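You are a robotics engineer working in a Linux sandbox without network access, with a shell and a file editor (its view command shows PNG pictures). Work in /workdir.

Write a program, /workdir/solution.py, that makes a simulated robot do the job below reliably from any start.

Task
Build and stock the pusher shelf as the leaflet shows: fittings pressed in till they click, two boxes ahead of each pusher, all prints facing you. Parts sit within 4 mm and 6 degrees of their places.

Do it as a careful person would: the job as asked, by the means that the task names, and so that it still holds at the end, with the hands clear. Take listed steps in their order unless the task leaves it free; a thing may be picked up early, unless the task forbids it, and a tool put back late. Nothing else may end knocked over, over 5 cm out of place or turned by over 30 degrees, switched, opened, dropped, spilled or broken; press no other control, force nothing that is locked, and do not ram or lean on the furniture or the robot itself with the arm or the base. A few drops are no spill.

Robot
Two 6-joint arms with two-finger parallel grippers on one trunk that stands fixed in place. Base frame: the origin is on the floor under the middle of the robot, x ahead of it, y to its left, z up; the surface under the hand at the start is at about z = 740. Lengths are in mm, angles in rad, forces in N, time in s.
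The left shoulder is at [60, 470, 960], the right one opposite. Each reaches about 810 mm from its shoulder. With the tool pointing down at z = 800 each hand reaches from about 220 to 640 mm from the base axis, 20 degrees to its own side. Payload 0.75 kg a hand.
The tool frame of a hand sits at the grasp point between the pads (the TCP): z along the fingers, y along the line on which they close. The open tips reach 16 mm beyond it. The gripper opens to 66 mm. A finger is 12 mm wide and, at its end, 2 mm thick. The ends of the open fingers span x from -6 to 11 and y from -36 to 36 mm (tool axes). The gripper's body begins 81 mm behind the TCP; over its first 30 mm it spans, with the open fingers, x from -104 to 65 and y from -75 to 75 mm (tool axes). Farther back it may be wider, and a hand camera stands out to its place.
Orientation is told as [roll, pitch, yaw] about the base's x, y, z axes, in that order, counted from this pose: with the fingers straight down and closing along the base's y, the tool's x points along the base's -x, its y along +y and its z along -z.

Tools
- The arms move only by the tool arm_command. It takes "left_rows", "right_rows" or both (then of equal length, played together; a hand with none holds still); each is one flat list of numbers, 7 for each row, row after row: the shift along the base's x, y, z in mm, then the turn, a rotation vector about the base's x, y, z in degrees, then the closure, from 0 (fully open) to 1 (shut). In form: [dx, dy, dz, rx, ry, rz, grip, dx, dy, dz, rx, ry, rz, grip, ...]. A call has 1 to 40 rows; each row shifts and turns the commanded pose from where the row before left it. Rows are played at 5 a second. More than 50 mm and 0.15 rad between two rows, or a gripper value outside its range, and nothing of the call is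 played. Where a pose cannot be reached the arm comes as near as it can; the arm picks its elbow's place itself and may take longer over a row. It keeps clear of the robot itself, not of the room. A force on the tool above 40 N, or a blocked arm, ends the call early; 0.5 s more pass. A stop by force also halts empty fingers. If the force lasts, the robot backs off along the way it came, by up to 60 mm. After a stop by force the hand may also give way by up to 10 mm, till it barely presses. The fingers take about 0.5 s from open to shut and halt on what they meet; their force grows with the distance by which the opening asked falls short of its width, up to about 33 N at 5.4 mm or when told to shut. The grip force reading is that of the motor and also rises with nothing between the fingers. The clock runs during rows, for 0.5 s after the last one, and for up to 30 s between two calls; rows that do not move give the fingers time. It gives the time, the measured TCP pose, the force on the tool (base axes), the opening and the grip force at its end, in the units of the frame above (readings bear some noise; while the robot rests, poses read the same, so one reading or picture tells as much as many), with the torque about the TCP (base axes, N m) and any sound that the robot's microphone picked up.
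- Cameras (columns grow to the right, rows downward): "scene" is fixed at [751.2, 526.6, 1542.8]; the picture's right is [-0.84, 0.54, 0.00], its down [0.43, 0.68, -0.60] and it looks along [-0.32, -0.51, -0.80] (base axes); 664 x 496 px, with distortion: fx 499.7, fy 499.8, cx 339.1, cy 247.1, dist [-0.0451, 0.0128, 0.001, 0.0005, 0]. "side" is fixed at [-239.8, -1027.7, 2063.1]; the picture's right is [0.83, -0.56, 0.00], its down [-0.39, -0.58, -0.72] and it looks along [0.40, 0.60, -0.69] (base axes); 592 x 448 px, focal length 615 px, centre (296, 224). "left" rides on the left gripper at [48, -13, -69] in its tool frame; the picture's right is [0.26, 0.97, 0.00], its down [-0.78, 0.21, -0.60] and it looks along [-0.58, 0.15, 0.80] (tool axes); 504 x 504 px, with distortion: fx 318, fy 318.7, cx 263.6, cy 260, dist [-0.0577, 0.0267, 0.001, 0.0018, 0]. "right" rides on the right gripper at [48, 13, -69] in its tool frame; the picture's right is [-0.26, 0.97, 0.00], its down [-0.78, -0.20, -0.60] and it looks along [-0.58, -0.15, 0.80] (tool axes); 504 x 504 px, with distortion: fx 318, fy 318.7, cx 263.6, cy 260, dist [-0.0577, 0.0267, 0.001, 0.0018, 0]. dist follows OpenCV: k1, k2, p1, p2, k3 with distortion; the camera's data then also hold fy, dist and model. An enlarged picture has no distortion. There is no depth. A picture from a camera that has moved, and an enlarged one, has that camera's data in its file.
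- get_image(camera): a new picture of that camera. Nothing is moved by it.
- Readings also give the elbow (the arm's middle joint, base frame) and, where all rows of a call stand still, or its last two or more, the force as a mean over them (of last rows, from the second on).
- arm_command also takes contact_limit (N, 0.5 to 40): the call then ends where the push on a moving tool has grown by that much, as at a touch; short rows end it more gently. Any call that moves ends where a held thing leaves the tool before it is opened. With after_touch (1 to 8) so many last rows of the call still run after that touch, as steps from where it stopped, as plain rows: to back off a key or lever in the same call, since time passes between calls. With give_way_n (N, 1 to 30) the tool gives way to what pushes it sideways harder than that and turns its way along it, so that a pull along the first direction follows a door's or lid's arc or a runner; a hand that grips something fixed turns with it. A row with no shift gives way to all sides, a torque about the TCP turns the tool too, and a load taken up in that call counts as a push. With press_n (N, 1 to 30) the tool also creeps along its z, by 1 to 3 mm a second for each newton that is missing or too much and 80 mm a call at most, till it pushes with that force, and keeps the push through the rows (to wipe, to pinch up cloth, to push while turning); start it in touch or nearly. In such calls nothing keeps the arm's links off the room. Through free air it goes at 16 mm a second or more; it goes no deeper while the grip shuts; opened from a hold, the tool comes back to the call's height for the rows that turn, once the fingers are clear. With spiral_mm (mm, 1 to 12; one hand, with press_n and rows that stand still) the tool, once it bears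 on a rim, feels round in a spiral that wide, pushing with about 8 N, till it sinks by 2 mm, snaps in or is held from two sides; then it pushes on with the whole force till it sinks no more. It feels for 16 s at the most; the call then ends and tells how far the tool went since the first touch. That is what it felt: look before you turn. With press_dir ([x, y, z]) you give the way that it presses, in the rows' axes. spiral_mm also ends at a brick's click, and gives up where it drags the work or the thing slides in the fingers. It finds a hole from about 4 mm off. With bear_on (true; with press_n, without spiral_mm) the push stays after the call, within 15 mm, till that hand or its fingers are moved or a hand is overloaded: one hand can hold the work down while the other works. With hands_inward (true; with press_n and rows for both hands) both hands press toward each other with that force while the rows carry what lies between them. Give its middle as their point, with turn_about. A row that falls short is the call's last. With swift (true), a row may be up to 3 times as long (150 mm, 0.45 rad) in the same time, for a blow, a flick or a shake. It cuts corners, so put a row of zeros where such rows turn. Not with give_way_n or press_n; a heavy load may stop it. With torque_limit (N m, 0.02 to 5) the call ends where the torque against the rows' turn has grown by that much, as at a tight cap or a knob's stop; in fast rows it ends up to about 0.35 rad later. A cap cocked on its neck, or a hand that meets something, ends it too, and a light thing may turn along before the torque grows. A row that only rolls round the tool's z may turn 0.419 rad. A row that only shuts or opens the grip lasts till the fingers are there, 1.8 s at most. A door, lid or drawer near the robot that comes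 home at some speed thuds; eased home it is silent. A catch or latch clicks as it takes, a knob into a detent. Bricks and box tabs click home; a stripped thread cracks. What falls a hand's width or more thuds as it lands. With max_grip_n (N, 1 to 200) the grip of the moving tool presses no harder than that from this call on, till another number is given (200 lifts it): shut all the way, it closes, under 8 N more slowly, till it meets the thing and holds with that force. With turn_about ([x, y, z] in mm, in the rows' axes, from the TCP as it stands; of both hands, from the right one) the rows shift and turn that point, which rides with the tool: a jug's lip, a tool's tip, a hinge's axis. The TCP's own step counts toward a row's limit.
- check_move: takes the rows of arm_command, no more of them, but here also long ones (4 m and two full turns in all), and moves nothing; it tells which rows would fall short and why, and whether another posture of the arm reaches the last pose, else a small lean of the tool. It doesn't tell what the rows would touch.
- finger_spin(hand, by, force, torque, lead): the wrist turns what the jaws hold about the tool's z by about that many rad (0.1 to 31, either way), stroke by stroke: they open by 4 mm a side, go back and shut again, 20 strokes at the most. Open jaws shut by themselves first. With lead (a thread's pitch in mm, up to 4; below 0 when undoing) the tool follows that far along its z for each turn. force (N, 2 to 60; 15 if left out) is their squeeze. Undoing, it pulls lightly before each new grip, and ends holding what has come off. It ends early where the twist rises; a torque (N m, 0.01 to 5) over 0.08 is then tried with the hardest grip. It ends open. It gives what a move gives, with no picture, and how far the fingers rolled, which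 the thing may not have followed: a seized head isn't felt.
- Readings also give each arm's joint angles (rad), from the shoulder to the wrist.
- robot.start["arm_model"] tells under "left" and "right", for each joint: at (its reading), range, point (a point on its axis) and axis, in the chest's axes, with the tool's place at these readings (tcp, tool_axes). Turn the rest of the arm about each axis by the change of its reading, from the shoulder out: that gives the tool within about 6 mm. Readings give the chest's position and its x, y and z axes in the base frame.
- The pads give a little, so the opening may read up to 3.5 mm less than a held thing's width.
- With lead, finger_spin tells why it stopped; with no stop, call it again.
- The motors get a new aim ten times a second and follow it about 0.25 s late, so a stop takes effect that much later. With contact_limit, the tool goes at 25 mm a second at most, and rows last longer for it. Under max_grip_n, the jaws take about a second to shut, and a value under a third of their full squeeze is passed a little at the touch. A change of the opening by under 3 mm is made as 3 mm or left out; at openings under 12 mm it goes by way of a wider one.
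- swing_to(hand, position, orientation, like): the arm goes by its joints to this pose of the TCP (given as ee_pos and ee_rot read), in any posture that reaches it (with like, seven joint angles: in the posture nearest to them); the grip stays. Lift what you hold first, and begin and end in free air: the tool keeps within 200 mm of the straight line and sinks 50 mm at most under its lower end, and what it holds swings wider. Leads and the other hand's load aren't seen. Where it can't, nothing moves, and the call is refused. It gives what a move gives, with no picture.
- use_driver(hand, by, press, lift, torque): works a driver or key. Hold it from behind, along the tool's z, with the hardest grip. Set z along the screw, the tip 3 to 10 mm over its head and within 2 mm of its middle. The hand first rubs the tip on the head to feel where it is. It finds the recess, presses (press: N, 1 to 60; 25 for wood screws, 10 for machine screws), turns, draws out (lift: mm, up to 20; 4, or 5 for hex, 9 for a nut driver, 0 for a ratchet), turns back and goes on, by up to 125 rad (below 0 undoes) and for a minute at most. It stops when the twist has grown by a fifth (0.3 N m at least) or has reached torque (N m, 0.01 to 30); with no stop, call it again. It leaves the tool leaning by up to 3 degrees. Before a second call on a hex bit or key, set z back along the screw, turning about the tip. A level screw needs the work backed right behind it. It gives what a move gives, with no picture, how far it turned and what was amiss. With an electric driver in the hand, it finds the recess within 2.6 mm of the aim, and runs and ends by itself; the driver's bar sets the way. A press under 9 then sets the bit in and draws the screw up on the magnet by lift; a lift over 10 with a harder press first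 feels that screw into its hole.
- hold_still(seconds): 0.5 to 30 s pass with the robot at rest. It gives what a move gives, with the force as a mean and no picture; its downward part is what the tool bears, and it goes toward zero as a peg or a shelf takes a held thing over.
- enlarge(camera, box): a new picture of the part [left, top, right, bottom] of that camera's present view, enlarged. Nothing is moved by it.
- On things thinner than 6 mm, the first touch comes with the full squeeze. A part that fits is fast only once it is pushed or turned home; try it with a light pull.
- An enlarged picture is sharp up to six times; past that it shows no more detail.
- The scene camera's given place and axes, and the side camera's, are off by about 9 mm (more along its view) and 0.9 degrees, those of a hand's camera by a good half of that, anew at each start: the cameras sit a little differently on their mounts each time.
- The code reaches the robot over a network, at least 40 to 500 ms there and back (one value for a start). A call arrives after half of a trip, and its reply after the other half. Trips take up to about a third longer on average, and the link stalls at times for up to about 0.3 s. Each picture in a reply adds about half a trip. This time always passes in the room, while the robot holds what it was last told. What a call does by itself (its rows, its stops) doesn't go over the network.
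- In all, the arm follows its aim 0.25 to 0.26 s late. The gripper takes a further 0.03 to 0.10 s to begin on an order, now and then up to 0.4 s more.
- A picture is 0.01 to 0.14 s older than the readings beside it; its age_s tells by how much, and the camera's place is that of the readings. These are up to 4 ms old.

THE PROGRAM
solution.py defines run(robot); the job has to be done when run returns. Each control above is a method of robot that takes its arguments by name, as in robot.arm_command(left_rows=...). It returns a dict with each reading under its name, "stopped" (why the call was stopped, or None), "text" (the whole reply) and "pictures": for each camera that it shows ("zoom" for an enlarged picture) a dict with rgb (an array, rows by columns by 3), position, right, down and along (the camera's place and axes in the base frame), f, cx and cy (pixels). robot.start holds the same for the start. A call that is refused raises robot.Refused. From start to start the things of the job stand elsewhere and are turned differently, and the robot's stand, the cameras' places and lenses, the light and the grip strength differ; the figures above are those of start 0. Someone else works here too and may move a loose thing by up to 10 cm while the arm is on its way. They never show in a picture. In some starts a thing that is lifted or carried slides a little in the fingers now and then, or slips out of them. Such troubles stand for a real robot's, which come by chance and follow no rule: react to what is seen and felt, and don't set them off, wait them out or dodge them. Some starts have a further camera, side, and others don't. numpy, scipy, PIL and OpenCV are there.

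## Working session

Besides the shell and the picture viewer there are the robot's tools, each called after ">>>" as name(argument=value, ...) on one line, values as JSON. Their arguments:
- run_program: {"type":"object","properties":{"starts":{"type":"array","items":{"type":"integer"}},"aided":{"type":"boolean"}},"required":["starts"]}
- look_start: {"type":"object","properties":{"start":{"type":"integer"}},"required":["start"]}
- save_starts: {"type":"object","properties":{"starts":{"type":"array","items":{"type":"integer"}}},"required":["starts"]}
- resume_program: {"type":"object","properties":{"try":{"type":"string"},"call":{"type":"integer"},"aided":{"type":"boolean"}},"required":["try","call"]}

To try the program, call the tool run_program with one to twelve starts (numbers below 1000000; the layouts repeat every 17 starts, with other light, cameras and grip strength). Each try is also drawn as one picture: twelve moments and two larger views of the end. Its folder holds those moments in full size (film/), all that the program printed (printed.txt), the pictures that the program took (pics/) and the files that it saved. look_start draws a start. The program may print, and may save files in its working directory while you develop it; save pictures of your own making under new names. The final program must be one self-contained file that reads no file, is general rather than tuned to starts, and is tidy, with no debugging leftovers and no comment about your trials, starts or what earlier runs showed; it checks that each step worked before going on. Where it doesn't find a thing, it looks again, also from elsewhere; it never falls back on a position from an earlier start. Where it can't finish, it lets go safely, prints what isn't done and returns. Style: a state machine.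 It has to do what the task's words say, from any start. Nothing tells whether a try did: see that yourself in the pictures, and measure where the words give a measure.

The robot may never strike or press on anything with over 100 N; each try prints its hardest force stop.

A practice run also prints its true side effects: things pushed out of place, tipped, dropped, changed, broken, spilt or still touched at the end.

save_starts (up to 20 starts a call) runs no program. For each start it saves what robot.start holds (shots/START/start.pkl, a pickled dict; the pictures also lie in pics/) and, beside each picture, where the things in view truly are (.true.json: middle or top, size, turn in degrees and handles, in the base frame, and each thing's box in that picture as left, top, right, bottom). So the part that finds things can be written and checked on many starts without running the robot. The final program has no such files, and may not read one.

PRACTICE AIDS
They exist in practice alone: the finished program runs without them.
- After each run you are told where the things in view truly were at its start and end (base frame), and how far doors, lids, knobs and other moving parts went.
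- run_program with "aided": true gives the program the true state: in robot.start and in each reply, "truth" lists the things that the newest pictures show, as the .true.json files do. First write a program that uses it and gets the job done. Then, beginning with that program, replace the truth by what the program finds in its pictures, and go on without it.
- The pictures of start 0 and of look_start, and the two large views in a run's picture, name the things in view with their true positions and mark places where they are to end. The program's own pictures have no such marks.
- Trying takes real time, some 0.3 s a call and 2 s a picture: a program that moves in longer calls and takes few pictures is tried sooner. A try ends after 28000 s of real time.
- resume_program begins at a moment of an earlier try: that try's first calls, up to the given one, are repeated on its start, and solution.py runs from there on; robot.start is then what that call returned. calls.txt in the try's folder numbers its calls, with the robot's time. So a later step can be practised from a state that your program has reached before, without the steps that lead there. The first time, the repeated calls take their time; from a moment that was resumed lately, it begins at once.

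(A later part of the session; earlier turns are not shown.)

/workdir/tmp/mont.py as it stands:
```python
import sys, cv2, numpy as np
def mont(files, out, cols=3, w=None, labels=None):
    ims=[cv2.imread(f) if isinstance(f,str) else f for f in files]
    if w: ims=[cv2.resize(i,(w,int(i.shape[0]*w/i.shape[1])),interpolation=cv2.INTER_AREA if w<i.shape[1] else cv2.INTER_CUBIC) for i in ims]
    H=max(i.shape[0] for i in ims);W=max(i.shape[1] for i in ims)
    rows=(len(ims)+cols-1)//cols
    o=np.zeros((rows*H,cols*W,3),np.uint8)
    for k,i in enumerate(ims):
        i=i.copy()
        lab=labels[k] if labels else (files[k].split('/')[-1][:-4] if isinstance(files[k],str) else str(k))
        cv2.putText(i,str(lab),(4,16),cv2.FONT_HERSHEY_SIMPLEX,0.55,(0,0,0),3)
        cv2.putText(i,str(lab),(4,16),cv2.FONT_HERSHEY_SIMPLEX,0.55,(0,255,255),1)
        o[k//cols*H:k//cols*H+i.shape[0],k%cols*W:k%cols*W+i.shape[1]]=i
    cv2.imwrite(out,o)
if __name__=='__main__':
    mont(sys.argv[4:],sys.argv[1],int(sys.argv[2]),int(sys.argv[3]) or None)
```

```bash
cd /workdir; cat src/c_vision.py
```

```text
# ------------------------------------------------------------------------------------------------ vision

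def sample(image, pixels):
    """An image's values at a grid of pixels."""
    return cv2.remap(image, pixels.astype(np.float32), None, cv2.INTER_LINEAR, borderMode=cv2.BORDER_REPLICATE).astype(np.float32)


class View:
    """A picture of a hand camera, with the camera's pose and the pixels that the fingers leave free."""

    FINGER_HULLS = ([(x, y, 16) for x in (-2, 8.5) for y in (0, 2)] + [(x, y, -32) for x in (-19, 18) for y in (3.5, 23)],
                    [(x, y, z) for x, z in ((18, -30), (-19, -32), (25, -38), (27, -48), (-22, -50)) for y in (4, 25)])

    def __init__(self, picture, arm):
        self.side, self.joints = arm.side, arm.joints - arm.offsets
        self.pose = arm.tool @ arm.mount
        self.image = np.ascontiguousarray(picture["rgb"], np.uint8)
        self.focal = np.array([picture["f"], picture.get("fy", picture["f"])])
        self.centre = np.array([picture["cx"], picture["cy"]])
        self.distortion = picture.get("dist")
        hidden = np.zeros(self.image.shape[:2], np.uint8)
        for side, hull in itertools.product((1, -1), self.FINGER_HULLS):
            corners = apply(invert(arm.mount), (np.array(hull) + [0, arm.width / 2, 0]) * [1, side, 1])
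            pixels = corners[:, :2] / np.maximum(corners[:, 2:], 6) * self.focal + self.centre
            cv2.fillConvexPoly(hidden, cv2.convexHull(pixels.astype(np.int32)), 1)
        self.free = np.pad(1 - cv2.dilate(hidden, np.ones((5, 5), np.uint8))[1:-1, 1:-1], 1)
        self.others = NOTHING

    def without(self, things):
        """The same view with the pixels of these things blanked out."""
        view = copy.copy(self)
        view.free = self.free.copy()
        for corners in (corners for thing in things for corners in thing.hull.grown(1.5).corners()):
            if apply(invert(self.pose), corners)[:, Z].min() > 20:
                cv2.fillConvexPoly(view.free, cv2.convexHull(self.project(corners).astype(np.int32)), 0)
        return view

    def pixels(self, points):
        """Where points of the camera's frame appear."""
        flat = points[..., :2] / np.maximum(points[..., 2:], 1.0)
        if self.distortion is not None:
            k1, k2, p1, p2 = self.distortion[:4]
            x, y = flat[..., :1], flat[..., 1:]
            r = np.minimum(x * x + y * y, 2.0)
            flat = flat * (1 + k1 * r + k2 * r * r) + np.concatenate(
                [2 * p1 * x * y + p2 * (r + 2 * x * x), p1 * (r + 2 * y * y) + 2 * p2 * x * y], -1)
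        return flat * self.focal + self.centre

    def project(self, points):
        return self.pixels(apply(invert(self.pose), points))

    def rays(self, pixels):
        """The directions in which pixels look."""
        points = np.column_stack([(pixels - self.centre) / self.focal, np.ones(len(pixels))])
        points[:, :2] += (pixels - self.pixels(points)) / self.focal
        return unit(points @ self.pose[:3, :3].T)

    def shows(self, points):
        pixels = np.round(self.project(points)).astype(int)
        inside = np.clip(pixels, 3, np.array(self.free.shape[::-1]) - 4)
        ahead = (points - self.pose[:3, 3]) @ self.pose[:3, Z] > 20
        return ahead & (inside == pixels).all(-1) & (self.free[inside[..., 1], inside[..., 0]] > 0)

    def colours(self, points):
        """The colours at a grid of points."""
        return sample(self.image, self.project(points))

    def edges_near(self, start, end, step, reach):
        """For each piece of an outline: its normal, and the offsets and strengths of the best edges along it."""
        normal = unit((end - start)[:, ::-1] * [1, -1])
        offsets = np.arange(-int(reach) - 4, int(reach) + 5)
        along = start[:, None] + np.linspace(0.05, 0.95, 7)[:, None] * (end - start)[:, None]
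        grid = (along[:, :, None] + offsets[:, None] * normal[:, None, None]).reshape(len(start), -1, 2)
        profile, free = (sample(image, grid).reshape(len(start), 7, len(offsets), -1) for image in (self.image, self.free))
        profile = profile.mean(1)
        slope = gaussian_filter1d(profile, 1.0, axis=1, order=1) / (profile.mean(2, keepdims=True) + 20)
        signed = np.maximum((slope * unit(step)[:, None]).sum(-1), 0)
        strength = np.where(norm(step)[:, None] > 0.24, signed, norm(slope)) / np.sqrt(3)
        before, here, after = strength[:, 3:-5], strength[:, 4:-4], strength[:, 5:-3]
        clear = free.min(1)[..., 0] > 0
        peaks = np.where((here > before) & (here >= after) & clear[:, 2:-6] & clear[:, 6:-2], here, 0)
        best = np.arange(len(start))[:, None], np.argsort(-peaks, 1)[:, :4]
        between_pixels = 0.5 * (before - after) / np.minimum(before - 2 * here + after, -1e-9)
        return normal, offsets[4:-4][best[1]] + between_pixels[best].clip(-0.5, 0.5), peaks[best]


Match = namedtuple("Match", "support extent")


def best_change(values, slopes, offsets, belief, blur, weights, reach, starts):
    """The change of the values that lays most pieces on edges, sought from several random starts.

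    Each piece moves along its normal by its slopes; the edges near it lie at the offsets.
    """
    unity = np.eye(len(values))
    scatter = np.linalg.inv(unity + slopes.T @ slopes * (2 * len(values) / len(slopes) / reach ** 2))
    changes = np.random.default_rng(0).multivariate_normal(0 * values, scatter, starts) * (np.arange(starts) > 1)[:, None]
    for widths in np.geomspace(reach / np.resize([2, 7, 4], starts), reach / 7, 7):
        errors, sigma = offsets - (changes @ slopes.T)[..., None], np.maximum(widths[:, None], blur)
        shares = belief * np.exp(-0.5 * (errors / sigma[..., None]) ** 2)
        totals = shares.sum(-1) + 0.1
        merits = np.log(totals) @ weights - ((values + changes) ** 2).sum(1)
        pull = 0.5 * weights / totals / sigma ** 2
        information = (slopes.T * (pull * (totals - 0.1))[:, None]) @ slopes + unity
        changes += np.linalg.solve(information, ((pull * (shares * errors).sum(-1)) @ slopes - values - changes)[..., None])[..., 0]
    return changes[merits.argmax()]


def fit(views, things, place, spread, reaches, around=(), faint=0.015, initial=0.0, thorough=False):
    """Fits the outlines of things to the edges in the views.

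    place(values) sets the poses of things and views; spread tells how far from zero each value may be.
    A thorough fit tries many starts, and asks of an edge that it be about as strong as expected.
    The match gives, for each view and thing, the share of the outline that lies on edges, and its extent.
    """
    spread = np.array(spread, float)
    values = initial / spread
    for reach in reaches:
        place(values * spread)
        scene = join([thing.parts for thing in (*things, *around)]) + TABLE_TOP
        pairs = [(i, j, *thing.outline(view, scene + view.others)) for i, view in enumerate(views)
                 for j, thing in enumerate(things)]
        pairs = [pair for pair in pairs if len(pair[2])]
        support, extent = np.zeros((2, len(views), len(things)))
        if not pairs:
            return Match(support, extent)

        middles = [(start + end) / 2 for _, _, start, end, _ in pairs]

        def seen_at(trial):
            place(trial * spread)
            cameras = [invert(view.pose) for view in views]
            return [apply(cameras[i] @ things[j].pose, points) for (i, j, *_), points in zip(pairs, middles)]

        nudged = [seen_at(values + 1e-3 * nudge) for nudge in np.eye(len(values))]
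        found = []
        for k, ((i, j, start, end, step), points) in enumerate(zip(pairs, seen_at(values))):
            normal, offsets, strengths = views[i].edges_near(*views[i].project(apply(things[j].pose, [start, end])), step, reach)
            moved = views[i].pixels(np.array([trial[k] for trial in nudged])) - views[i].pixels(points)
            blur = np.hypot(0.6, 0.3 * views[i].focal[0] / points[:, Z])
            found.append(((moved * normal).sum(-1).T / 1e-3, offsets, strengths, blur, norm(step), np.full(len(step), i * len(things) + j)))
        slopes, offsets, strengths, blur, contrast, owner = map(np.concatenate, zip(*found))
        weights = np.minimum(0.25 + contrast, 1)
        belief, strict = (strengths ** 2 / (strengths ** 2 + least ** 2) for least in (faint, np.maximum(faint, 0.12 * contrast[:, None])))
        change = best_change(values, slopes, offsets, strict if thorough else belief, blur, weights, reach, 48 if thorough else 1)
        values += change
    place(values * spread)
    errors = offsets - (slopes @ change)[:, None]
    on_edge = (belief * np.exp(-0.5 * (errors / (1.5 * blur[:, None])) ** 2)).max(1)
    np.add.at(support.ravel(), owner, weights * on_edge)
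    np.add.at(extent.ravel(), owner, weights)
    return Match(support, extent)


def share(match, index=0):
    """How much of a thing's outline lies on edges; a short outline counts for less."""
    return match.support[:, index].sum() / (match.extent[:, index].sum() + 3)


def hues(image):
    """For each name of a colour, where the picture has it."""
    brightness = image.max(-1)
    greys = (image.min(-1) > 0.8 * brightness) & (brightness > 70) & (brightness < 250)
    grey = np.median(image[greys], 0) if greys.sum() > 500 else np.full(3, 180.0)
    hue, saturation, value = cv2.split(cv2.cvtColor((image / grey).astype(np.float32), cv2.COLOR_RGB2HSV))
    lit, warm = value > 0.3, (hue > 5) & (hue < 50)
    return {"dark": (value < 0.5) & (saturation < 0.3), "pale": (value > 0.5) & (saturation < 0.22),
            "wood": lit & warm & (hue > 22) & (saturation > 0.2) & (saturation < 0.62),
            "yellow": lit & (hue > 42) & (hue < 70) & (saturation > 0.5),
            "orange": lit & warm & (hue < 34) & (saturation > 0.52),
            "teal": lit & (hue > 155) & (hue < 205) & (saturation > 0.3),
            "purple": lit & (hue > 245) & (hue < 305) & (saturation > 0.28)}


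class Chart:
    """Views laid flat over a part of the table, at any height, to search them for shapes."""

    CELL, STOREY = 2.5, 4.5
    Eye = namedtuple("Eye", "pose focal shows")

    def __init__(self, views, low, high):
        self.views, self.layers = views, {}
        self.x, self.y = np.meshgrid(*(np.arange(a, b, self.CELL) for a, b in zip(low, high)))

    @staticmethod
    def edges(colours):
        """The edges in a picture, each as twice its angle in a complex number."""
        flat = np.log(colours + 20)
        flat -= cv2.GaussianBlur(flat, (0, 0), 2)
        slope = cv2.Sobel(flat, -1, 1, 0, scale=1 / 8) + 1j * cv2.Sobel(flat, -1, 0, 1, scale=1 / 8)
        power = (abs(slope) ** 2).sum(-1)
        return (slope ** 2).sum(-1) / (power + cv2.GaussianBlur(power, (0, 0), 1.5) + 0.02 ** 2)

    def layer(self, level, hue=None):
        """The mean over the views, at the height of a storey, of the edges or of where a hue is."""
        if (level, hue) not in self.layers:
            points = np.dstack([self.x, self.y, np.full_like(self.x, TABLE + level * self.STOREY)])
            sums, total = 0, 0.1
            for view in self.views:
                rays = points - view.pose[:3, 3]
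                weight = view.shows(points) * abs(rays[..., Z]) * 300.0 ** 2 / norm(rays) ** 3
                values = sample(hues(view.image)[hue].astype(np.float32), view.project(points)) if hue else self.edges(view.colours(points))
                sums, total = sums + weight * values, total + weight
            self.layers[level, hue] = (sums / total).astype(np.float32 if hue else np.complex64)
        return self.layers[level, hue]

    def stencil(self, thing):
        """The level edges of a thing that show from above: their middles, directions and weights."""
        found = []
        for x, y in itertools.product((-140, 140), repeat=2):
            eye = self.Eye(shift(x, y, TABLE + 400), [900.0], lambda points: np.ones(len(points), bool))
            start, end, step = thing.outline(eye, thing.parts + TABLE_TOP)
            start, end = apply(thing.pose, start), apply(thing.pose, end)
            level = abs(unit(end - start)[:, Z]) < 0.3
            found.append(((start + end)[level] / 2, np.where(abs(unit(end - start)[level, Y]) > 0.7, 1, -1),
                          np.minimum(0.25 + norm(step[level]), 1)))
        return map(np.concatenate, zip(*found))

    def search(self, kind, rest, count):
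        """The likeliest poses of a kind of thing that lies in a given way."""
        thing = Thing(kind, shift(z=TABLE) @ rest)
        points, signs, weights = self.stencil(thing)
        levels = np.round((points[:, Z] - TABLE) / self.STOREY).astype(int)
        radius = int(norm(points[:, :2]).max() / self.CELL) + 2
        yaws = np.linspace(0, 2 * np.pi, 4 * min(radius, 26), endpoint=False)
        best, best_yaw = np.zeros((2,) + self.x.shape, np.float32)
        for yaw in yaws:
            score = 0
            for level in (level for level in set(levels) if weights[levels == level].sum() > 0.06 * weights.sum()):
                here = levels == level
                cells = np.round(apply(turn(Z, yaw), points[here]) / self.CELL).astype(int) + radius
                kernel = np.zeros((2 * radius + 1,) * 2, np.float32)
                np.add.at(kernel, (cells[:, Y], cells[:, X]), (signs * weights)[here] / weights.sum())
                aligned = (self.layer(level) * np.complex64(np.exp(-2j * yaw))).real
                score = score + cv2.filter2D(np.ascontiguousarray(aligned), -1, kernel, borderType=cv2.BORDER_CONSTANT)
            best_yaw[score > best] = yaw
            best = np.maximum(best, score)
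        height = 0.8 * (points[:, Z].max() - TABLE) if kind in BOX_LOOKS else 9
        best *= np.clip(2 * cv2.blur(self.layer(round(height / self.STOREY), thing.shape.hue), (radius // 3,) * 2), 0, 1)
        rows, columns = np.nonzero((best == cv2.dilate(best, np.ones((7, 7)))) & (best > 0.04))
        return [on_table(self.x[cell], self.y[cell], best_yaw[cell]) @ rest
                for cell in sorted(zip(rows, columns), key=lambda cell: -best[cell])[:count]]


def slid(pose, values):
    """A pose shifted along the table and turned about the upright through its origin."""
    return make_pose(turn(Z, values[2])[:3, :3] @ pose[:3, :3], pose[:3, 3] + [*values[:2], 0])


def settle(views, thing, around=(), reaches=(7, 4, 3)):
    """Slides a thing on the table until it fits the views, each of which may be a little off."""
    start, cameras = thing.pose, np.array([view.pose for view in views]).reshape(-1, 4, 4)

    def place(values):
        thing.pose = slid(start, values[:3])
        for view, pose in zip(views, cameras @ shift(*values[3:].reshape(-1, 3).T)):
            view.pose = pose

    match = fit(views, [thing], place, [6, 6, 0.12] + [0.7] * 3 * len(views), reaches, around)
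    for view, pose in zip(views, cameras):
        view.pose = pose
    return match


class FingerEdges:
    """The outline of the fingers near their tips, which shows where the hand's camera sits."""

    parts, pose = NOTHING, np.eye(4)

    def __init__(self, widths):
        self.widths = widths

    def outline(self, view, scene):
        found = []
        for side in (1, -1):
            front, back, outer, front_root, back_root = (
                np.array([[8.2, 0, 16], [-1.4, -0.1, 16], [8.2, 2, 16], [14.1, 14.2, -13], [-14.6, 3.35, -21]])
                + [0, self.widths[view] / 2, 0]) * [1, side, 1]
            for start, end, marks in ((outer, front_root, np.linspace(0.05, 1, 6)), (back_root, back, np.linspace(0, 0.95, 6)),
                                      (back, front, np.linspace(0.15, 0.85, 4))):
                points = start + marks[:, None] * (end - start)
                found.append((points[:-1], points[1:], np.full((len(marks) - 1, 3), float(side))))
        return [np.concatenate(column) for column in zip(*found)]


def moved_mount(mount, values):
    """A camera's mount shifted, and turned about the fingertips."""
    return shift(*TIP) @ twist(values) @ shift(*-TIP) @ mount


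def calibrate_mount(arm, widths):
    """Finds the camera's place on the hand from views of the fingers at several widths."""
    nominal = arm.mount

    def place(values):
        arm.mount = moved_mount(nominal, values)
        for view in widths:
            view.pose, view.free[:] = arm.mount, 1

    return fit(list(widths), [FingerEdges(widths)], place, [4, 4, 4, 0.006, 0.006, 0.006], (50, 30, 20, 10, 6, 3, 3), faint=0.05)


def calibration(arms, views, things, leeway):
    """The unknowns of a calibration: the things, the joints' offsets and what is left of the cameras' error."""
    offsets = np.array([arm.offsets for arm in arms.values()])
    mounts, starts = [arm.mount for arm in arms.values()], [thing.pose for thing in things]
    owners = np.array([list(arms).index(view.side) for view in views])
    joints = np.array([view.joints for view in views])
    spread = np.concatenate([np.tile(np.array([25, 25, 0.08]) * leeway, len(things)),
                             np.tile([0.03 * leeway] * 6 + [0.2] * 3 + [0.006] * 3, len(arms)),
                             np.tile([0.5] * 3 + [0.002] * 3, len(views))])

    def place(values):
        slides, errors, own = np.split(values, np.cumsum([3 * len(things), 12 * len(arms)]))
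        for thing, start, slide in zip(things, starts, slides.reshape(-1, 3)):
            thing.pose = slid(start, slide)
        cameras = np.zeros((len(views), 4, 4))
        for k, (arm, error) in enumerate(zip(arms.values(), errors.reshape(-1, 12))):
            arm.offsets, arm.mount = offsets[k] + error[:6], moved_mount(mounts[k], error[6:])
            cameras[owners == k] = tool_pose(arm.side, joints[owners == k] + arm.offsets) @ arm.mount
        for view, pose in zip(views, cameras @ twist(own.reshape(-1, 6))):
            view.pose = pose

    return place, spread


def sight_deck(views):
    """Where the deck seems to be in each view that shows it; the views need not be calibrated."""
    sightings = {}
    for view in (view for view in views if view.shows(np.array([[540.0, 0.0, TABLE]]))[0]):
        least = 0.55
        for pose, quarter in itertools.product(Chart([view], (330, -300), (800, 320)).search("slab", np.eye(4), 2), (0, 1)):
            start = pose @ turn(Z, quarter * np.pi / 2)
            slab = Thing("slab", start)

            def place(values):
                slab.pose = start @ twist(values)

            found = share(fit([view], [slab], place, [25, 25, 20, 0.05, 0.05, 0.05], (30, 20, 12, 8, 5, 3), faint=0.05))
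            if found > least and view.shows(slab.hull.corners()[0, 1::2]).sum() > 2:
                least, sightings[view] = found, slab.pose
    return sightings


def calibrate_on_deck(arms, sightings):
    """Calibrates the joints, given where the deck seems to be in each of several views; gives the deck."""
    poses = np.array(list(sightings.values()))
    askew = yaw_of(poses)[:, None] - yaw_of(poses)
    apart = norm(poses[:, None, :2, 3] - poses[:, :2, 3]) + 150 * abs(np.sin(askew))
    middle = apart.sum(1).argmin()
    slab = Thing("slab", on_table(*poses[middle, :2, 3], yaw_of(poses[middle])))
    corners = slab.shape.hull.corners()[0, 1::2]
    seen = {view: view.project(apply(pose @ turn(Z, np.pi * (np.cos(angle) < 0)), corners))
            for view, pose, angle, off in zip(sightings, poses, askew[middle], apart[middle]) if off < 130}
    views = list(seen)
    place, spread = calibration(arms, views, [slab], 1.0)

    def errors(values, scale):
        place(values * spread)
        misses = np.array([(view.project(apply(slab.pose, corners)) - pixels).ravel() / 2 for view, pixels in seen.items()])
        return np.concatenate([values, (misses / np.hypot(1, norm(misses) / scale)[:, None]).ravel()])

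    values = np.zeros(len(spread))
    for scale in (25, 10, 5):
        values = least_squares(errors, values, args=[scale], max_nfev=6).x
    place(values * spread)
    fit(views, [slab], *calibration(arms, views, [slab], 0.7), (12, 8, 5), faint=0.05)
    decks = [Thing("deck", slab.pose @ turn(Z, flip)) for flip in (0, np.pi)]
    return max(decks, key=lambda deck: share(settle(views, deck, reaches=(3, 3))))


def best_views(views, thing, count=4):
    """The views that show most of a thing, from nearest."""
    corners = thing.hull.corners().reshape(-1, 3)
    merit = np.array([view.shows(corners).mean() ** 2 / norm(corners.mean(0) - view.pose[:3, 3]) for view in views])
    return [views[i] for i in np.argsort(-merit)[:count] if merit[i] > 0]


def likeness(views, thing):
    """How well the light and dark of a thing, and the green tint of a clear one, agree with the views."""
    sums, tints = np.zeros(3), []
    for view in views:
        corners = view.project(thing.hull.corners().reshape(-1, 3))
        cell = max(1.0, 1.5 * view.focal[0] / norm(thing.pose[:3, 3] - view.pose[:3, 3]))
        low = np.maximum(corners.min(0) - 8 * cell, 0)
        high = np.maximum(np.minimum(corners.max(0) + 8 * cell, view.free.shape[::-1]), low + 2 * cell)
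        pixels = np.dstack(np.meshgrid(*(np.arange(a, b, cell) for a, b in zip(low, high))))
        _, drawn = (thing.parts + TABLE_TOP).trace(view.pose[:3, 3], view.rays(pixels.reshape(-1, 2)))
        seen, free = sample(view.image, pixels), sample(view.free, pixels)
        inside = np.zeros_like(free)
        cv2.fillConvexPoly(inside, cv2.convexHull(((corners - low) / cell).astype(np.int32)), 1)
        inside = cv2.dilate(inside, np.ones((7, 7))) * cv2.erode(free, np.ones((5, 5))) > 0
        drawn, seen = np.log(drawn.reshape(seen.shape)), np.log(seen + 20)
        tinted, greenness = (drawn @ [-2, 1, 1] > 0.03) & (thing.parts.looks[-1, 3] < 1), seen @ [-2, 1, 1]
        if min((inside & tinted).sum(), (inside & ~tinted).sum()) > 100:
            tints.append(np.median(greenness[inside & tinted]) - np.median(greenness[inside & ~tinted]))
        drawn, seen = (np.tanh(8 * (cv2.GaussianBlur(image, (0, 0), 0.8) - cv2.GaussianBlur(image, (0, 0), 3)))[inside]
                       for image in (drawn, seen))
        sums += [(drawn * seen).sum(), (drawn * drawn).sum(), (seen * seen).sum()]
    return sums[0] / np.sqrt((sums[1] + 5) * (sums[2] + 5)) + 8 * np.clip(tints or 0, -0.05, 0.05).mean()


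def merit_of(views, thing, reaches=(7, 4, 3)):
    """Fits a thing to its best views, and tells how likely it is to be there."""
    views = best_views(views, thing)
    return share(settle(views, thing, reaches=reaches)) * (0.5 + likeness(views, thing))


def turned_about(thing):
    """The same thing the other way round, with its main block in the same place."""
    pivot = shift(*thing.parts.poses[0, :3, 3])
    return Thing(thing.kind, pivot @ turn(Z, np.pi) @ invert(pivot) @ thing.pose)


def candidates(chart, kind, rests, count):
    """Fitted guesses at where things of a kind lie, each with its merit."""
    things = [Thing(kind, pose) for rest in rests for pose in chart.search(kind, rest, count)]
    if kind not in (*BOX_LOOKS, "stand"):
        things += [turned_about(thing) for thing in things]
    return [(merit_of(chart.views, thing), thing) for thing in things]


def polished(views, thing):
    """The best fit among the poses that a long thing is easily mistaken in."""
    rivals = [Thing(thing.kind, thing.pose @ shift(*(slide * thing.shape.length))) for slide in (0, -10, 10, -22, 22)]
    best = max(rivals, key=lambda rival: merit_of(views, rival))
    return max((best, turned_about(best)), key=lambda rival: merit_of(views, rival))


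def read_prints(views, box, around):
    """Turns the pose of a box so that the jar is upright on its front; tells how sure that is."""
    x, z = np.meshgrid(np.arange(-21, 22, 2.0), np.arange(3, 80, 2.0))
    prints = {-1: (abs(x) < 12) & (z > 35) & (z < 64), 1: (abs(x) < 15) & (z > 6) & (z < 34)}
    scene = join([thing.parts for thing in (box, *around)])
    poses = [box.pose @ shift(z=41) @ flip @ shift(z=-41) for flip in (np.eye(4), *(turn(k, np.pi) for k in (X, Y, Z)))]
    scores = 0.25 * np.array([pose[Z, Z] > 0.9 for pose in poses])
    for view, (k, pose), face in itertools.product(views, enumerate(poses), prints):
        points = apply(pose, np.dstack([x, np.full_like(x, 14.0 * face), z]))
        rays = (points - view.pose[:3, 3]).reshape(-1, 3)
        facing = -face * unit(rays.mean(0)) @ pose[:3, Y]
        if facing > 0.15:
            seen = view.shows(points).ravel() & ((scene + view.others).trace(view.pose[:3, 3], unit(rays))[0] > norm(rays) - 2)
            if seen.mean() > 0.6:
                whiteness = view.colours(points).min(-1).ravel()[seen]
                agreement = np.nan_to_num(np.corrcoef(whiteness, prints[face].ravel()[seen])[0, 1])
                scores[k] += agreement * seen.mean() ** 2 * min(1.0, 700 * facing / norm(rays.mean(0)))
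    box.pose = poses[scores.argmax()]
    return scores.max() - np.sort(scores)[-2]
```

```bash
cd /workdir; cat dev/lib.py; cat dev/slides.py; cat dev/ed.py; cat build.py; ps aux | grep python | head
```

```text
import sys,pickle,glob,json,os,time
sys.path.insert(0,'/workdir/tmp')
from mont import mont
for _f in sorted(glob.glob('/workdir/src/*.py')): exec(compile(open(_f).read(),_f,'exec'))
np.set_printoptions(suppress=True,precision=2,linewidth=170)
def rundir(run): return run if os.path.isdir(run) else sorted(glob.glob(f'/workdir/runs/*{run}')+glob.glob(f'/workdir/runs/{run}_*'))[-1]
def states(run):
    f=open(rundir(run)+'/states.pkl','rb');out=[]
    while True:
        try: out.append(pickle.load(f))
        except Exception: return out
def start_no(run): return int(rundir(run).split('start')[-1].split('_')[0])
def first_start(run):
    for d in sorted(glob.glob(f'/workdir/runs/*_start{start_no(run)}'))[::-1]:
        if os.path.exists(d+'/calls.pkl'):
            n,kw,r=pickle.load(open(d+'/calls.pkl','rb'))
            if not kw.get('n'):
                for p in r['pictures'].values(): p['rgb']=cv2.imdecode(p['rgb'],1)
                return r
class Pic(dict):
    def __getitem__(s,k):
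        v=dict.__getitem__(s,k)
        return cv2.imdecode(v,1) if k=='rgb' and v.ndim<3 else v
def calls(run):
    run=rundir(run)
    f=open(run+'/calls.pkl','rb');out=[]
    while True:
        try: n,kw,r=pickle.load(f)
        except Exception: return out
        if 'pictures' in r: r['pictures']={k:Pic(p) for k,p in r['pictures'].items()}
        out.append((n,kw,r))
def bgr(rgb,g=0.75): return (255*(rgb[:,:,::-1]/255.)**g).astype(np.uint8)
def truths(st):
    out={}
    for f in glob.glob(f'/workdir/shots/{st}/pics/*.true.json'):
        for t in json.load(open(f))['things']: out[t['name'],tuple(t['centre'])]=t
    return list(out.values())
class FakeRobot:
    def __init__(s,start): s.start=start
def replay(run):
    """yields (index, name, kw, reply, link, arms) with the link's readings kept up to date"""
    C=calls(run);link=Link(FakeRobot(C[0][2]));arms={s:Arm(link,s) for s in SIGN}
    for i,(n,kw,r) in enumerate(C):
        link.readings.update(r);yield i,n,kw,r,link,arms
KIND={'deck':'deck','track':'track','divider':'divider','fence':'fence','strip':'strip','eye':'teal','neck':'purple','hand':'orange'}
def true_thing(t):
    kind=[v for k,v in KIND.items() if k in t['name']][0];c=t['centre'];R=turn(Z,t['yaw']*DEG)
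    if kind=='divider' and t['tilt']>45: P=shift(*c)@R@turn(Y,98.4*DEG)@shift(z=-22)
    elif kind=='track': P=shift(c[0],c[1],t['foot_top_z'][0])@R
    else: P=shift(*c)@R@shift(z=-t['size'][2]/2)
    return Thing(kind,P)
def overlay(v,things,k=1,around=(),mask=False):
    im=cv2.resize(bgr(v.image),None,fx=k,fy=k,interpolation=cv2.INTER_CUBIC)
    if mask:
        m=cv2.resize(v.free,None,fx=k,fy=k,interpolation=cv2.INTER_NEAREST);cs,_=cv2.findContours(m,cv2.RETR_LIST,cv2.CHAIN_APPROX_SIMPLE);cv2.drawContours(im,cs,-1,(255,0,255),1)
    scene=join([t.parts for t in (*things,*around)])+TABLE_TOP+v.others
    for t in things:
        a,b,st=t.outline(v,scene)
        for a,b,s in zip(v.project(apply(t.pose,a)),v.project(apply(t.pose,b)),norm(st)):
            a,b=(a+.5)*k-.5,(b+.5)*k-.5
            cv2.line(im,tuple(((a*.8+b*.2)*16).astype(int)),tuple(((b*.8+a*.2)*16).astype(int)),(0,255,0) if s>.4 else (0,0,255),1,cv2.LINE_AA,4)
    return im
def load_survey():
    O=pickle.load(open('/workdir/tmp/survey.pkl','rb'));R={}
    for st,(V,D) in O.items():
        L=[]
        for d in V:
            v=View.__new__(View);v.__dict__.update(d);v.image=v.image.astype(np.float32);L.append(v)
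        R[st]=(L,D)
    return R
def centre(t): return t.hull.corners().mean((0,1))
def err(t,T):
    c=[u for u in T if u.kind==t.kind]
    if not c: return None
    u=min(c,key=lambda u:norm(centre(u)-centre(t)));d=difference(u.pose,t.pose);a=norm(d[3:])
    if t.kind in BOX_LOOKS or t.kind in('divider','fence'): a=min(a,norm(difference(u.pose@turn(Z,np.pi),t.pose)[3:]))
    return centre(t)-centre(u),a/DEG
def crop(v,t,around=(),k=3,size=300,plain=False):
    im=overlay(v,[] if plain else [t],k,around);p=v.project(t.hull.corners().reshape(-1,3));c=(p.min(0)+p.max(0))/2*k;r=(p.max(0)-p.min(0)).max()/2*k+16
    return cv2.resize(cv2.getRectSubPix(im,(int(2*r),int(2*r)),tuple(map(float,c))),(size,size),interpolation=cv2.INTER_AREA)
def align(K,T):
    """moves the true things into the frame of the found ones"""
    A=[];B=[]
    for k in K:
        c=[u for u in T if u.kind==k.kind]
        if c:
            u=min(c,key=lambda u:norm(centre(u)-centre(k)))
            if norm(centre(u)-centre(k))<25: A.append(centre(u)[:2]);B.append(centre(k)[:2])
    A,B=np.array(A),np.array(B);a,b=A-A.mean(0),B-B.mean(0);th=np.arctan2((a[:,0]*b[:,1]-a[:,1]*b[:,0]).sum(),(a*b).sum())
    G=shift(*B.mean(0))@turn(Z,th)@shift(*-A.mean(0))
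    for t in T: t.pose=G@t.pose
    return G
COL={'teal':(160,160,0),'purple':(200,0,130),'orange':(0,130,255),'deck':(0,0,0),'track':(100,100,100),'divider':(255,120,0),'fence':(0,160,0),'strip':(0,0,255),'stand':(0,160,220),'flag':(0,200,200),'leaflet':(180,180,180)}
def top(things,k=0.36,extra=()):
    im=np.full((int(700*k),int(1100*k),3),255,np.uint8);px=lambda P:np.c_[(550-P[:,1])*k,(880-P[:,0])*k].astype(np.int32)
    for h in SHOULDER: cv2.circle(im,tuple(map(int,px(SHOULDER[h][None])[0])),int(600*k),(220,220,220),1)
    for B,c in [(t.hull,COL[t.kind]) for t in things]+[(b,(0,0,255)) for b in extra]:
        for C in B.corners(): cv2.polylines(im,[cv2.convexHull(px(C))],True,c,1,cv2.LINE_AA)
    for t in things:
        if t.kind=='deck': cv2.polylines(im,[px(apply(t.pose,[(-114,-85,0),(114,-85,0)]))],True,(0,0,0),2,cv2.LINE_AA)
    cv2.rectangle(im,(0,0),(im.shape[1]-1,im.shape[0]-1),(0,0,0))
    return im
exec(open('/workdir/dev/log.py').read().replace('def run(robot)','def dev_run(robot)'))
class Replayer:
    """plays the logged replies back, from a call number on"""
    Refused=ZeroDivisionError
    def __init__(s,run,n=None):
        s.C=calls(run);s.n0=s.C[0][1].get('n',0);s.n=s.n0 if n is None else n;s.start=first_start(run);s.t=0
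    def readings(s):
        rd={}
        for c in s.C[:s.n-s.n0+1]: rd.update(c[2])
        return rd
    def __getattr__(s,name):
        def f(**kw):
            s.n+=1
            if s.n-s.n0>=len(s.C): raise StopIteration
            c=s.C[s.n-s.n0]
            if c[0]!=name: raise StopIteration(f'diverged at {s.n}: {name} vs {c[0]}')
            return c[2]
        return f
def job_at(run,n,name=None):
    """job as it was at the start of the last state begun at or before call n; returns job, state"""
    S=[s for s in states(run) if s[0]<=n and (name is None or s[1]==name)][-1];R=Replayer(run,S[0]);job=Job(R);job.link.readings.update(R.readings());_loads(job,S[2]);_LOG[1]=R
    return job,getattr(job,S[1])
def load_sv(st):
    V,K=pickle.load(open(f'/workdir/tmp/sv{st}.pkl','rb'));L=[]
    for d in V:
        v=View.__new__(View);v.__dict__.update(d);v.image=v.image.astype(np.float32);v.others=NOTHING;L.append(v)
    return L,[Thing(*k) for k in K]

def upto(run,n,name=None,nth=1):
    """replays the state that holds call n up to the nth measure made at or after call n; returns job, views, freedoms, reaches"""
    job,st=job_at(run,n-1,name);inner=job.eyes.measure;box=[]
    def measure(views,fr,reaches,*a):
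        if job.link.robot.n>=n:
            box.append((views,fr,reaches))
            if len(box)==nth: raise StopIteration
        return inner(views,fr,reaches,*a)
    job.eyes.measure=measure
    try: st()
    except StopIteration as e:
        if not box: print('stopped early',e,job.link.robot.n)
    del job.eyes.measure
    return (job,*box[-1])
def show(job,views,things=None,k=1,out='tmp/a.png'):
    things=things or [t for t in job.world.things if t.kind!='leaflet']
    cv2.imwrite('/workdir/'+out,np.hstack([overlay(v,things,k,[t for t in job.world.things if t not in things]) for v in views]))
def film(run,a,b,size=250,cols=5,out='tmp/a.png',step=1):
    C=calls(run);n0=C[0][1].get('n',0);ims=[]
    for i in range(a,min(b+1,n0+len(C))):
        for k,p in C[i-n0][2].get('pictures',{}).items():
            im=cv2.resize(bgr(p['rgb']),(size,size),interpolation=cv2.INTER_AREA);cv2.putText(im,str(i),(3,14),0,.5,(0,0,255),1);ims.append(im)
    ims=ims[::step];ims+=[ims[0]*0]*(-len(ims)%cols);cv2.imwrite('/workdir/'+out,np.vstack([np.hstack(ims[i:i+cols]) for i in range(0,len(ims),cols)]))
def sights(run,n,name):
    """replays a state; gives (call, views, snapshot of things) after each confirm"""
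    job,st=job_at(run,n,name);inner=job.eyes.confirm;out=[]
    def confirm(views,*things,**k):
        try: inner(views,*things,**k)
        finally: out.append((job.link.robot.n,[copy.copy(v) for v in views],[copy.copy(t) for t in job.world.things],[job.world.things.index(t) for t in things]))
    job.eyes.confirm=confirm
    try: st()
    except (Trouble,StopIteration) as e: print('ended',e)
    return out
def panel(S,out='tmp/a.png',size=504,plain=False):
    rows=[]
    for n,views,things,idx in S:
        t=things[idx[-1]];row=[]
        for v in views:
            for shown in ([[]] if plain else [])+[[t]]:
                im=cv2.resize(overlay(v,shown,1,[u for u in things if u is not t]),(size,size),interpolation=cv2.INTER_AREA);cv2.putText(im,str(n),(3,14),0,.5,(0,0,255),1);row.append(im)
        rows.append(np.hstack(row))
    cv2.imwrite('/workdir/'+out,np.vstack(rows))
class _NoRobot:
    start={};Refused=ZeroDivisionError
def load_sight(d):
    R=_NoRobot();R.start=d['rd'];job=Job(R);_loads(job,d['job']);V=[]
    for x in d['views']:
        v=View.__new__(View);v.__dict__.update(x);v.image=cv2.imdecode(x['image'],1);o=job.arms[OTHER[v.side]];v.others=arm_blocks(o.side,o.joints,o.width);V.append(v)
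    return job,V,[job.world.things[i] for i in d['things']]
def all_sights(*runs): return [d for f in sorted(glob.glob('/workdir/tmp/sights_*.pkl')) if not runs or any(r in f for r in runs) for d in pickle.load(open(f,'rb'))]
exec(open('/workdir/dev/lib.py').read())
np.set_printoptions(precision=1)
# slides.py RUN [first n] [last n]: replays the deck strokes
run=sys.argv[1];a,b=(int(sys.argv[2]),int(sys.argv[3])) if len(sys.argv)>2 else (0,9999)
SS=states(run);R=Replayer(run)
for k,s in enumerate(SS):
    if s[1]!='slide_deck' or not a<=s[0]<=b: continue
    R.n=s[0];job=Job(R);job.link.readings.update(R.readings());_loads(job,s[2]);_LOG[1]=R
    side,grip,poses=job.plan.legs[0];arm=job.arms[side];deck=job.world.deck;g=apply(grip.pose,TIP)
    P=lambda p:'%.0f,%.0f,%.0f'%(*p[:2,3],yaw_of(p)/DEG)
    print(s[0],side,'grip',grip.width,g,'lean %.0f'%(np.arccos(-grip.pose[2,2])/DEG),P(poses[0]),'->',P(poses[-1]),len(poses))
    inner=job.eyes.measure;st={'on':True}
    def measure(views,fr,reaches,*x):
        r=inner(views,fr,reaches,*x)
        if reaches[0]==40:
            print('    ',R.n,P(deck.pose),'z%.1f'%(deck.pose[2,3]-TABLE),'lead %.0f'%(yaw_of(invert(deck.pose)@arm.tool@invert(grip.pose))/DEG),'tips',apply(invert(deck.pose)@arm.tool,TIP)-g,'w',arm.width,'F',arm.reading('contact_force'),'Tz',arm.reading('torque')[2],'sh %.2f'%r[deck])
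        return r
    job.eyes.measure=measure
    try: job.slide_deck()
    except (Trouble,StopIteration) as e: print('    ',e)
    print('   end',P(deck.pose))
def sub(f,a,b,end=None):
    import glob
    f=glob.glob('/workdir/src/'+f+'*')[0] if len(f)==1 else f
    s=open(f).read()
    if end: i=s.index(a);a=s[i:s.index(end,i+1)]
    assert s.count(a)==1,(f,a[:60],s.count(a));open(f,'w').write(s.replace(a,b))
#!/usr/bin/env python3
"""build.py final | dev [extra.py] | resume RUN CALL [extra.py]"""
import sys,glob,pickle,base64,zlib
src=''.join(open(f).read() for f in sorted(glob.glob('/workdir/src/*.py')));a=sys.argv[1:]
if a[0]!='final':
    src+=open('/workdir/dev/log.py').read()
    if a[0]=='resume':
        exec(open('/workdir/dev/lib.py').read());run=rundir(a[1]);n=int(a[2]);C=calls(run);n0=C[0][1].get('n',0)
        S=[s for s in states(run) if s[0]==n];S=S[0] if len(a)<4 or a[3].endswith('.py') else [s for s in S if s[1]==a[3]][0]
        rd={}
        for c in C[:n-n0+1]: rd.update({k:v for k,v in c[2].items() if k!='pictures'})
        start=first_start(run);start={'pictures':{k:dict(p,rgb=np.zeros(p['rgb'].shape,np.uint8)) for k,p in start['pictures'].items()}}
        src+='\nimport zlib as _z\n_RESUME=_pickle.loads(_z.decompress(_b64.b64decode(%r)))\n'%base64.b64encode(zlib.compress(pickle.dumps((*S,start,rd))))
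        print('resume',run,S[:2])
    if a[-1].endswith('.py'): src+='\n'+open(a[-1]).read()
open('/workdir/solution.py','w').write(src)
agent    28414  0.0  0.0   4320  2664 ?        S    19:23   0:00 grep python
```

```bash
cd /workdir; export OMP_NUM_THREADS=1 OPENBLAS_NUM_THREADS=1; cat src/a_geometry.py | sed -n 1,162p
```

```text
"""Builds and stocks the pusher shelf.

The hand cameras are first calibrated on the fingers and the joints on the shelf deck.  All things are
kept as sets of blocks, which serve to find them in pictures and to keep the arms clear of them.  The
right arm builds; the left arm brings what lies on its side and watches each part go in.  The steps are
the states of the class Job, at the end of the file.

Lengths are in mm and angles in rad.  A pose is a 4 x 4 matrix; most functions take stacks of them.
In a thing's own frame X runs to its right, Y to its back and Z up from its underside.
"""
import copy
import itertools
from collections import Counter, namedtuple

import cv2
import numpy as np
from scipy.ndimage import gaussian_filter1d
from scipy.optimize import least_squares
from scipy.spatial.transform import Rotation

DEG = np.pi / 180
X, Y, Z = 0, 1, 2
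TABLE = 740.0


class Trouble(Exception):
    """A step did not work out as planned."""


# ---------------------------------------------------------------------------------------------- geometry

def shift(x=0.0, y=0.0, z=0.0):
    pose = np.zeros(np.broadcast(x, y, z).shape + (4, 4)) + np.eye(4)
    pose[..., X, 3], pose[..., Y, 3], pose[..., Z, 3] = x, y, z
    return pose


def turn(axis, angle):
    pose = np.zeros(np.shape(angle) + (4, 4)) + np.eye(4)
    i, j = (axis + 1) % 3, (axis + 2) % 3
    pose[..., i, i] = pose[..., j, j] = np.cos(angle)
    pose[..., j, i], pose[..., i, j] = np.sin(angle), -np.sin(angle)
    return pose


def make_pose(rotation, position):
    pose = shift(*np.moveaxis(np.asarray(position, float), -1, 0))
    pose[..., :3, :3] = rotation
    return pose


def on_table(x, y, yaw):
    return shift(x, y, TABLE) @ turn(Z, yaw)


def yaw_of(pose):
    return np.arctan2(pose[..., Y, X], pose[..., X, X])


def flattened(pose):
    return on_table(*pose[:2, 3], yaw_of(pose))


def wrap(angle):
    return (angle + np.pi) % (2 * np.pi) - np.pi


def invert(pose):
    rotation = np.swapaxes(pose[..., :3, :3], -1, -2)
    return make_pose(rotation, -(rotation @ pose[..., :3, 3:])[..., 0])


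def apply(pose, points):
    """Points, given in a frame, as seen from outside it: one pose and many points, or the reverse."""
    points = np.asarray(points, float)
    if pose.ndim == 2:
        return points @ pose[:3, :3].T + pose[:3, 3]
    return (pose[..., :3, :3] @ points[..., None])[..., 0] + pose[..., :3, 3]


def twist(motion):
    """The pose for a shift and a rotation vector."""
    motion = np.array(motion, float)
    return make_pose(Rotation.from_rotvec(motion[..., 3:]).as_matrix(), motion[..., :3])


def difference(start, end):
    """The shift and the rotation vector, in outer axes, that lead from one pose to another."""
    rotation = end[..., :3, :3] @ np.swapaxes(start[..., :3, :3], -1, -2)
    return np.concatenate([end[..., :3, 3] - start[..., :3, 3], Rotation.from_matrix(rotation).as_rotvec()], -1)


def between(start, end, count):
    """Poses on the straight way from start to end, both included."""
    steps = np.linspace(0, 1, count + 1)[:, None] * difference(start, end)
    return make_pose(Rotation.from_rotvec(steps[:, 3:]).as_matrix() @ start[:3, :3], start[:3, 3] + steps[:, :3])


def norm(vectors):
    return np.linalg.norm(vectors, axis=-1)


def unit(vectors):
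    return vectors / np.maximum(norm(vectors)[..., None], 1e-9)


# -------------------------------------------------------------------------------------------- kinematics

SIGN = {"left": 1.0, "right": -1.0}
SHOULDER = {"left": np.array([60.0, 470.0, 960.0]), "right": np.array([60.0, -470.0, 960.0])}
UPPER_ARM, ELBOW_OFFSET, FOREARM, HAND_LENGTH = 300.0, 59.55, 300.0, 199.7
JOINT_LOW = np.array([-2.0, -1.7, 0.58, -2.9, 0.25, -2.93])
JOINT_HIGH = np.array([2.6, 1.15, 2.95, 2.9, 2.08, 2.93])
TOOL_DOWN = turn(Y, np.pi)
TIP = np.array([3.4, 0.0, 16.0])
FULL_OPENING = 66.0


def link_poses(side, joints):
    """Poses of the upper arm, the forearm, the wrist and the tool."""
    q, mirror = np.moveaxis(joints, -1, 0), -SIGN[side]
    upper = shift(*SHOULDER[side]) @ turn(Z, mirror * q[0]) @ turn(Y, q[1])
    fore = upper @ shift(ELBOW_OFFSET, 0, UPPER_ARM) @ turn(Y, q[2])
    wrist = fore @ shift(z=FOREARM) @ turn(Z, mirror * q[3]) @ turn(Y, q[4])
    return upper, fore, wrist, wrist @ turn(Z, mirror * q[5]) @ shift(z=HAND_LENGTH)


def tool_pose(side, joints):
    return link_poses(side, joints)[3]


def solve_joints(side, tool):
    """Joint angles for a tool pose, elbow up; an arm that is too short comes out stretched."""
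    mirror = -SIGN[side]
    wrist = tool[..., :3, 3] - tool[..., :3, Z] * HAND_LENGTH - SHOULDER[side]
    upper, slant = np.hypot(UPPER_ARM, ELBOW_OFFSET), np.arctan2(ELBOW_OFFSET, UPPER_ARM)
    bend = np.arccos(np.clip((norm(wrist) ** 2 - upper ** 2 - FOREARM ** 2) / (2 * upper * FOREARM), -1, 1))
    waist = np.arctan2(wrist[..., Y], wrist[..., X])
    lift = (np.arctan2(norm(wrist[..., :2]), wrist[..., Z]) - slant
            - np.arctan2(FOREARM * np.sin(bend), upper + FOREARM * np.cos(bend)))
    rest = turn(Y, -lift - bend - slant) @ turn(Z, -waist) @ tool
    return np.stack([mirror * waist, lift, bend + slant, mirror * np.arctan2(rest[..., Y, Z], rest[..., X, Z]),
                     np.arccos(np.clip(rest[..., Z, Z], -1, 1)),
                     mirror * np.arctan2(rest[..., Z, Y], -rest[..., Z, X])], -1)


def joint_room(joints):
    """How far the joint nearest to an end of its working range is from it; below zero when beyond."""
    return np.minimum(joints - JOINT_LOW, JOINT_HIGH - joints).min(-1)


def raised(side, tool, height):
    """A tool pose lifted, and drawn toward the shoulder as far as the arm's length demands."""
    wrist = apply(tool, (0, 0, -HAND_LENGTH)) + (0, 0, height) - SHOULDER[side]
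    excess = np.maximum(norm(wrist[..., :2]) - np.sqrt(590.0 ** 2 - wrist[..., Z] ** 2), 0)
    return shift(*np.moveaxis(-excess[..., None] * unit(wrist[..., :2]), -1, 0), height) @ tool


def jacobian(side, joints, point):
    """How each joint shifts a point of the tool frame and turns the tool."""
    poses = tool_pose(side, joints + np.vstack([np.zeros(6), 1e-5 * np.eye(6)])) @ shift(*point)
    return difference(poses[0], poses[1:]).T / 1e-5
```

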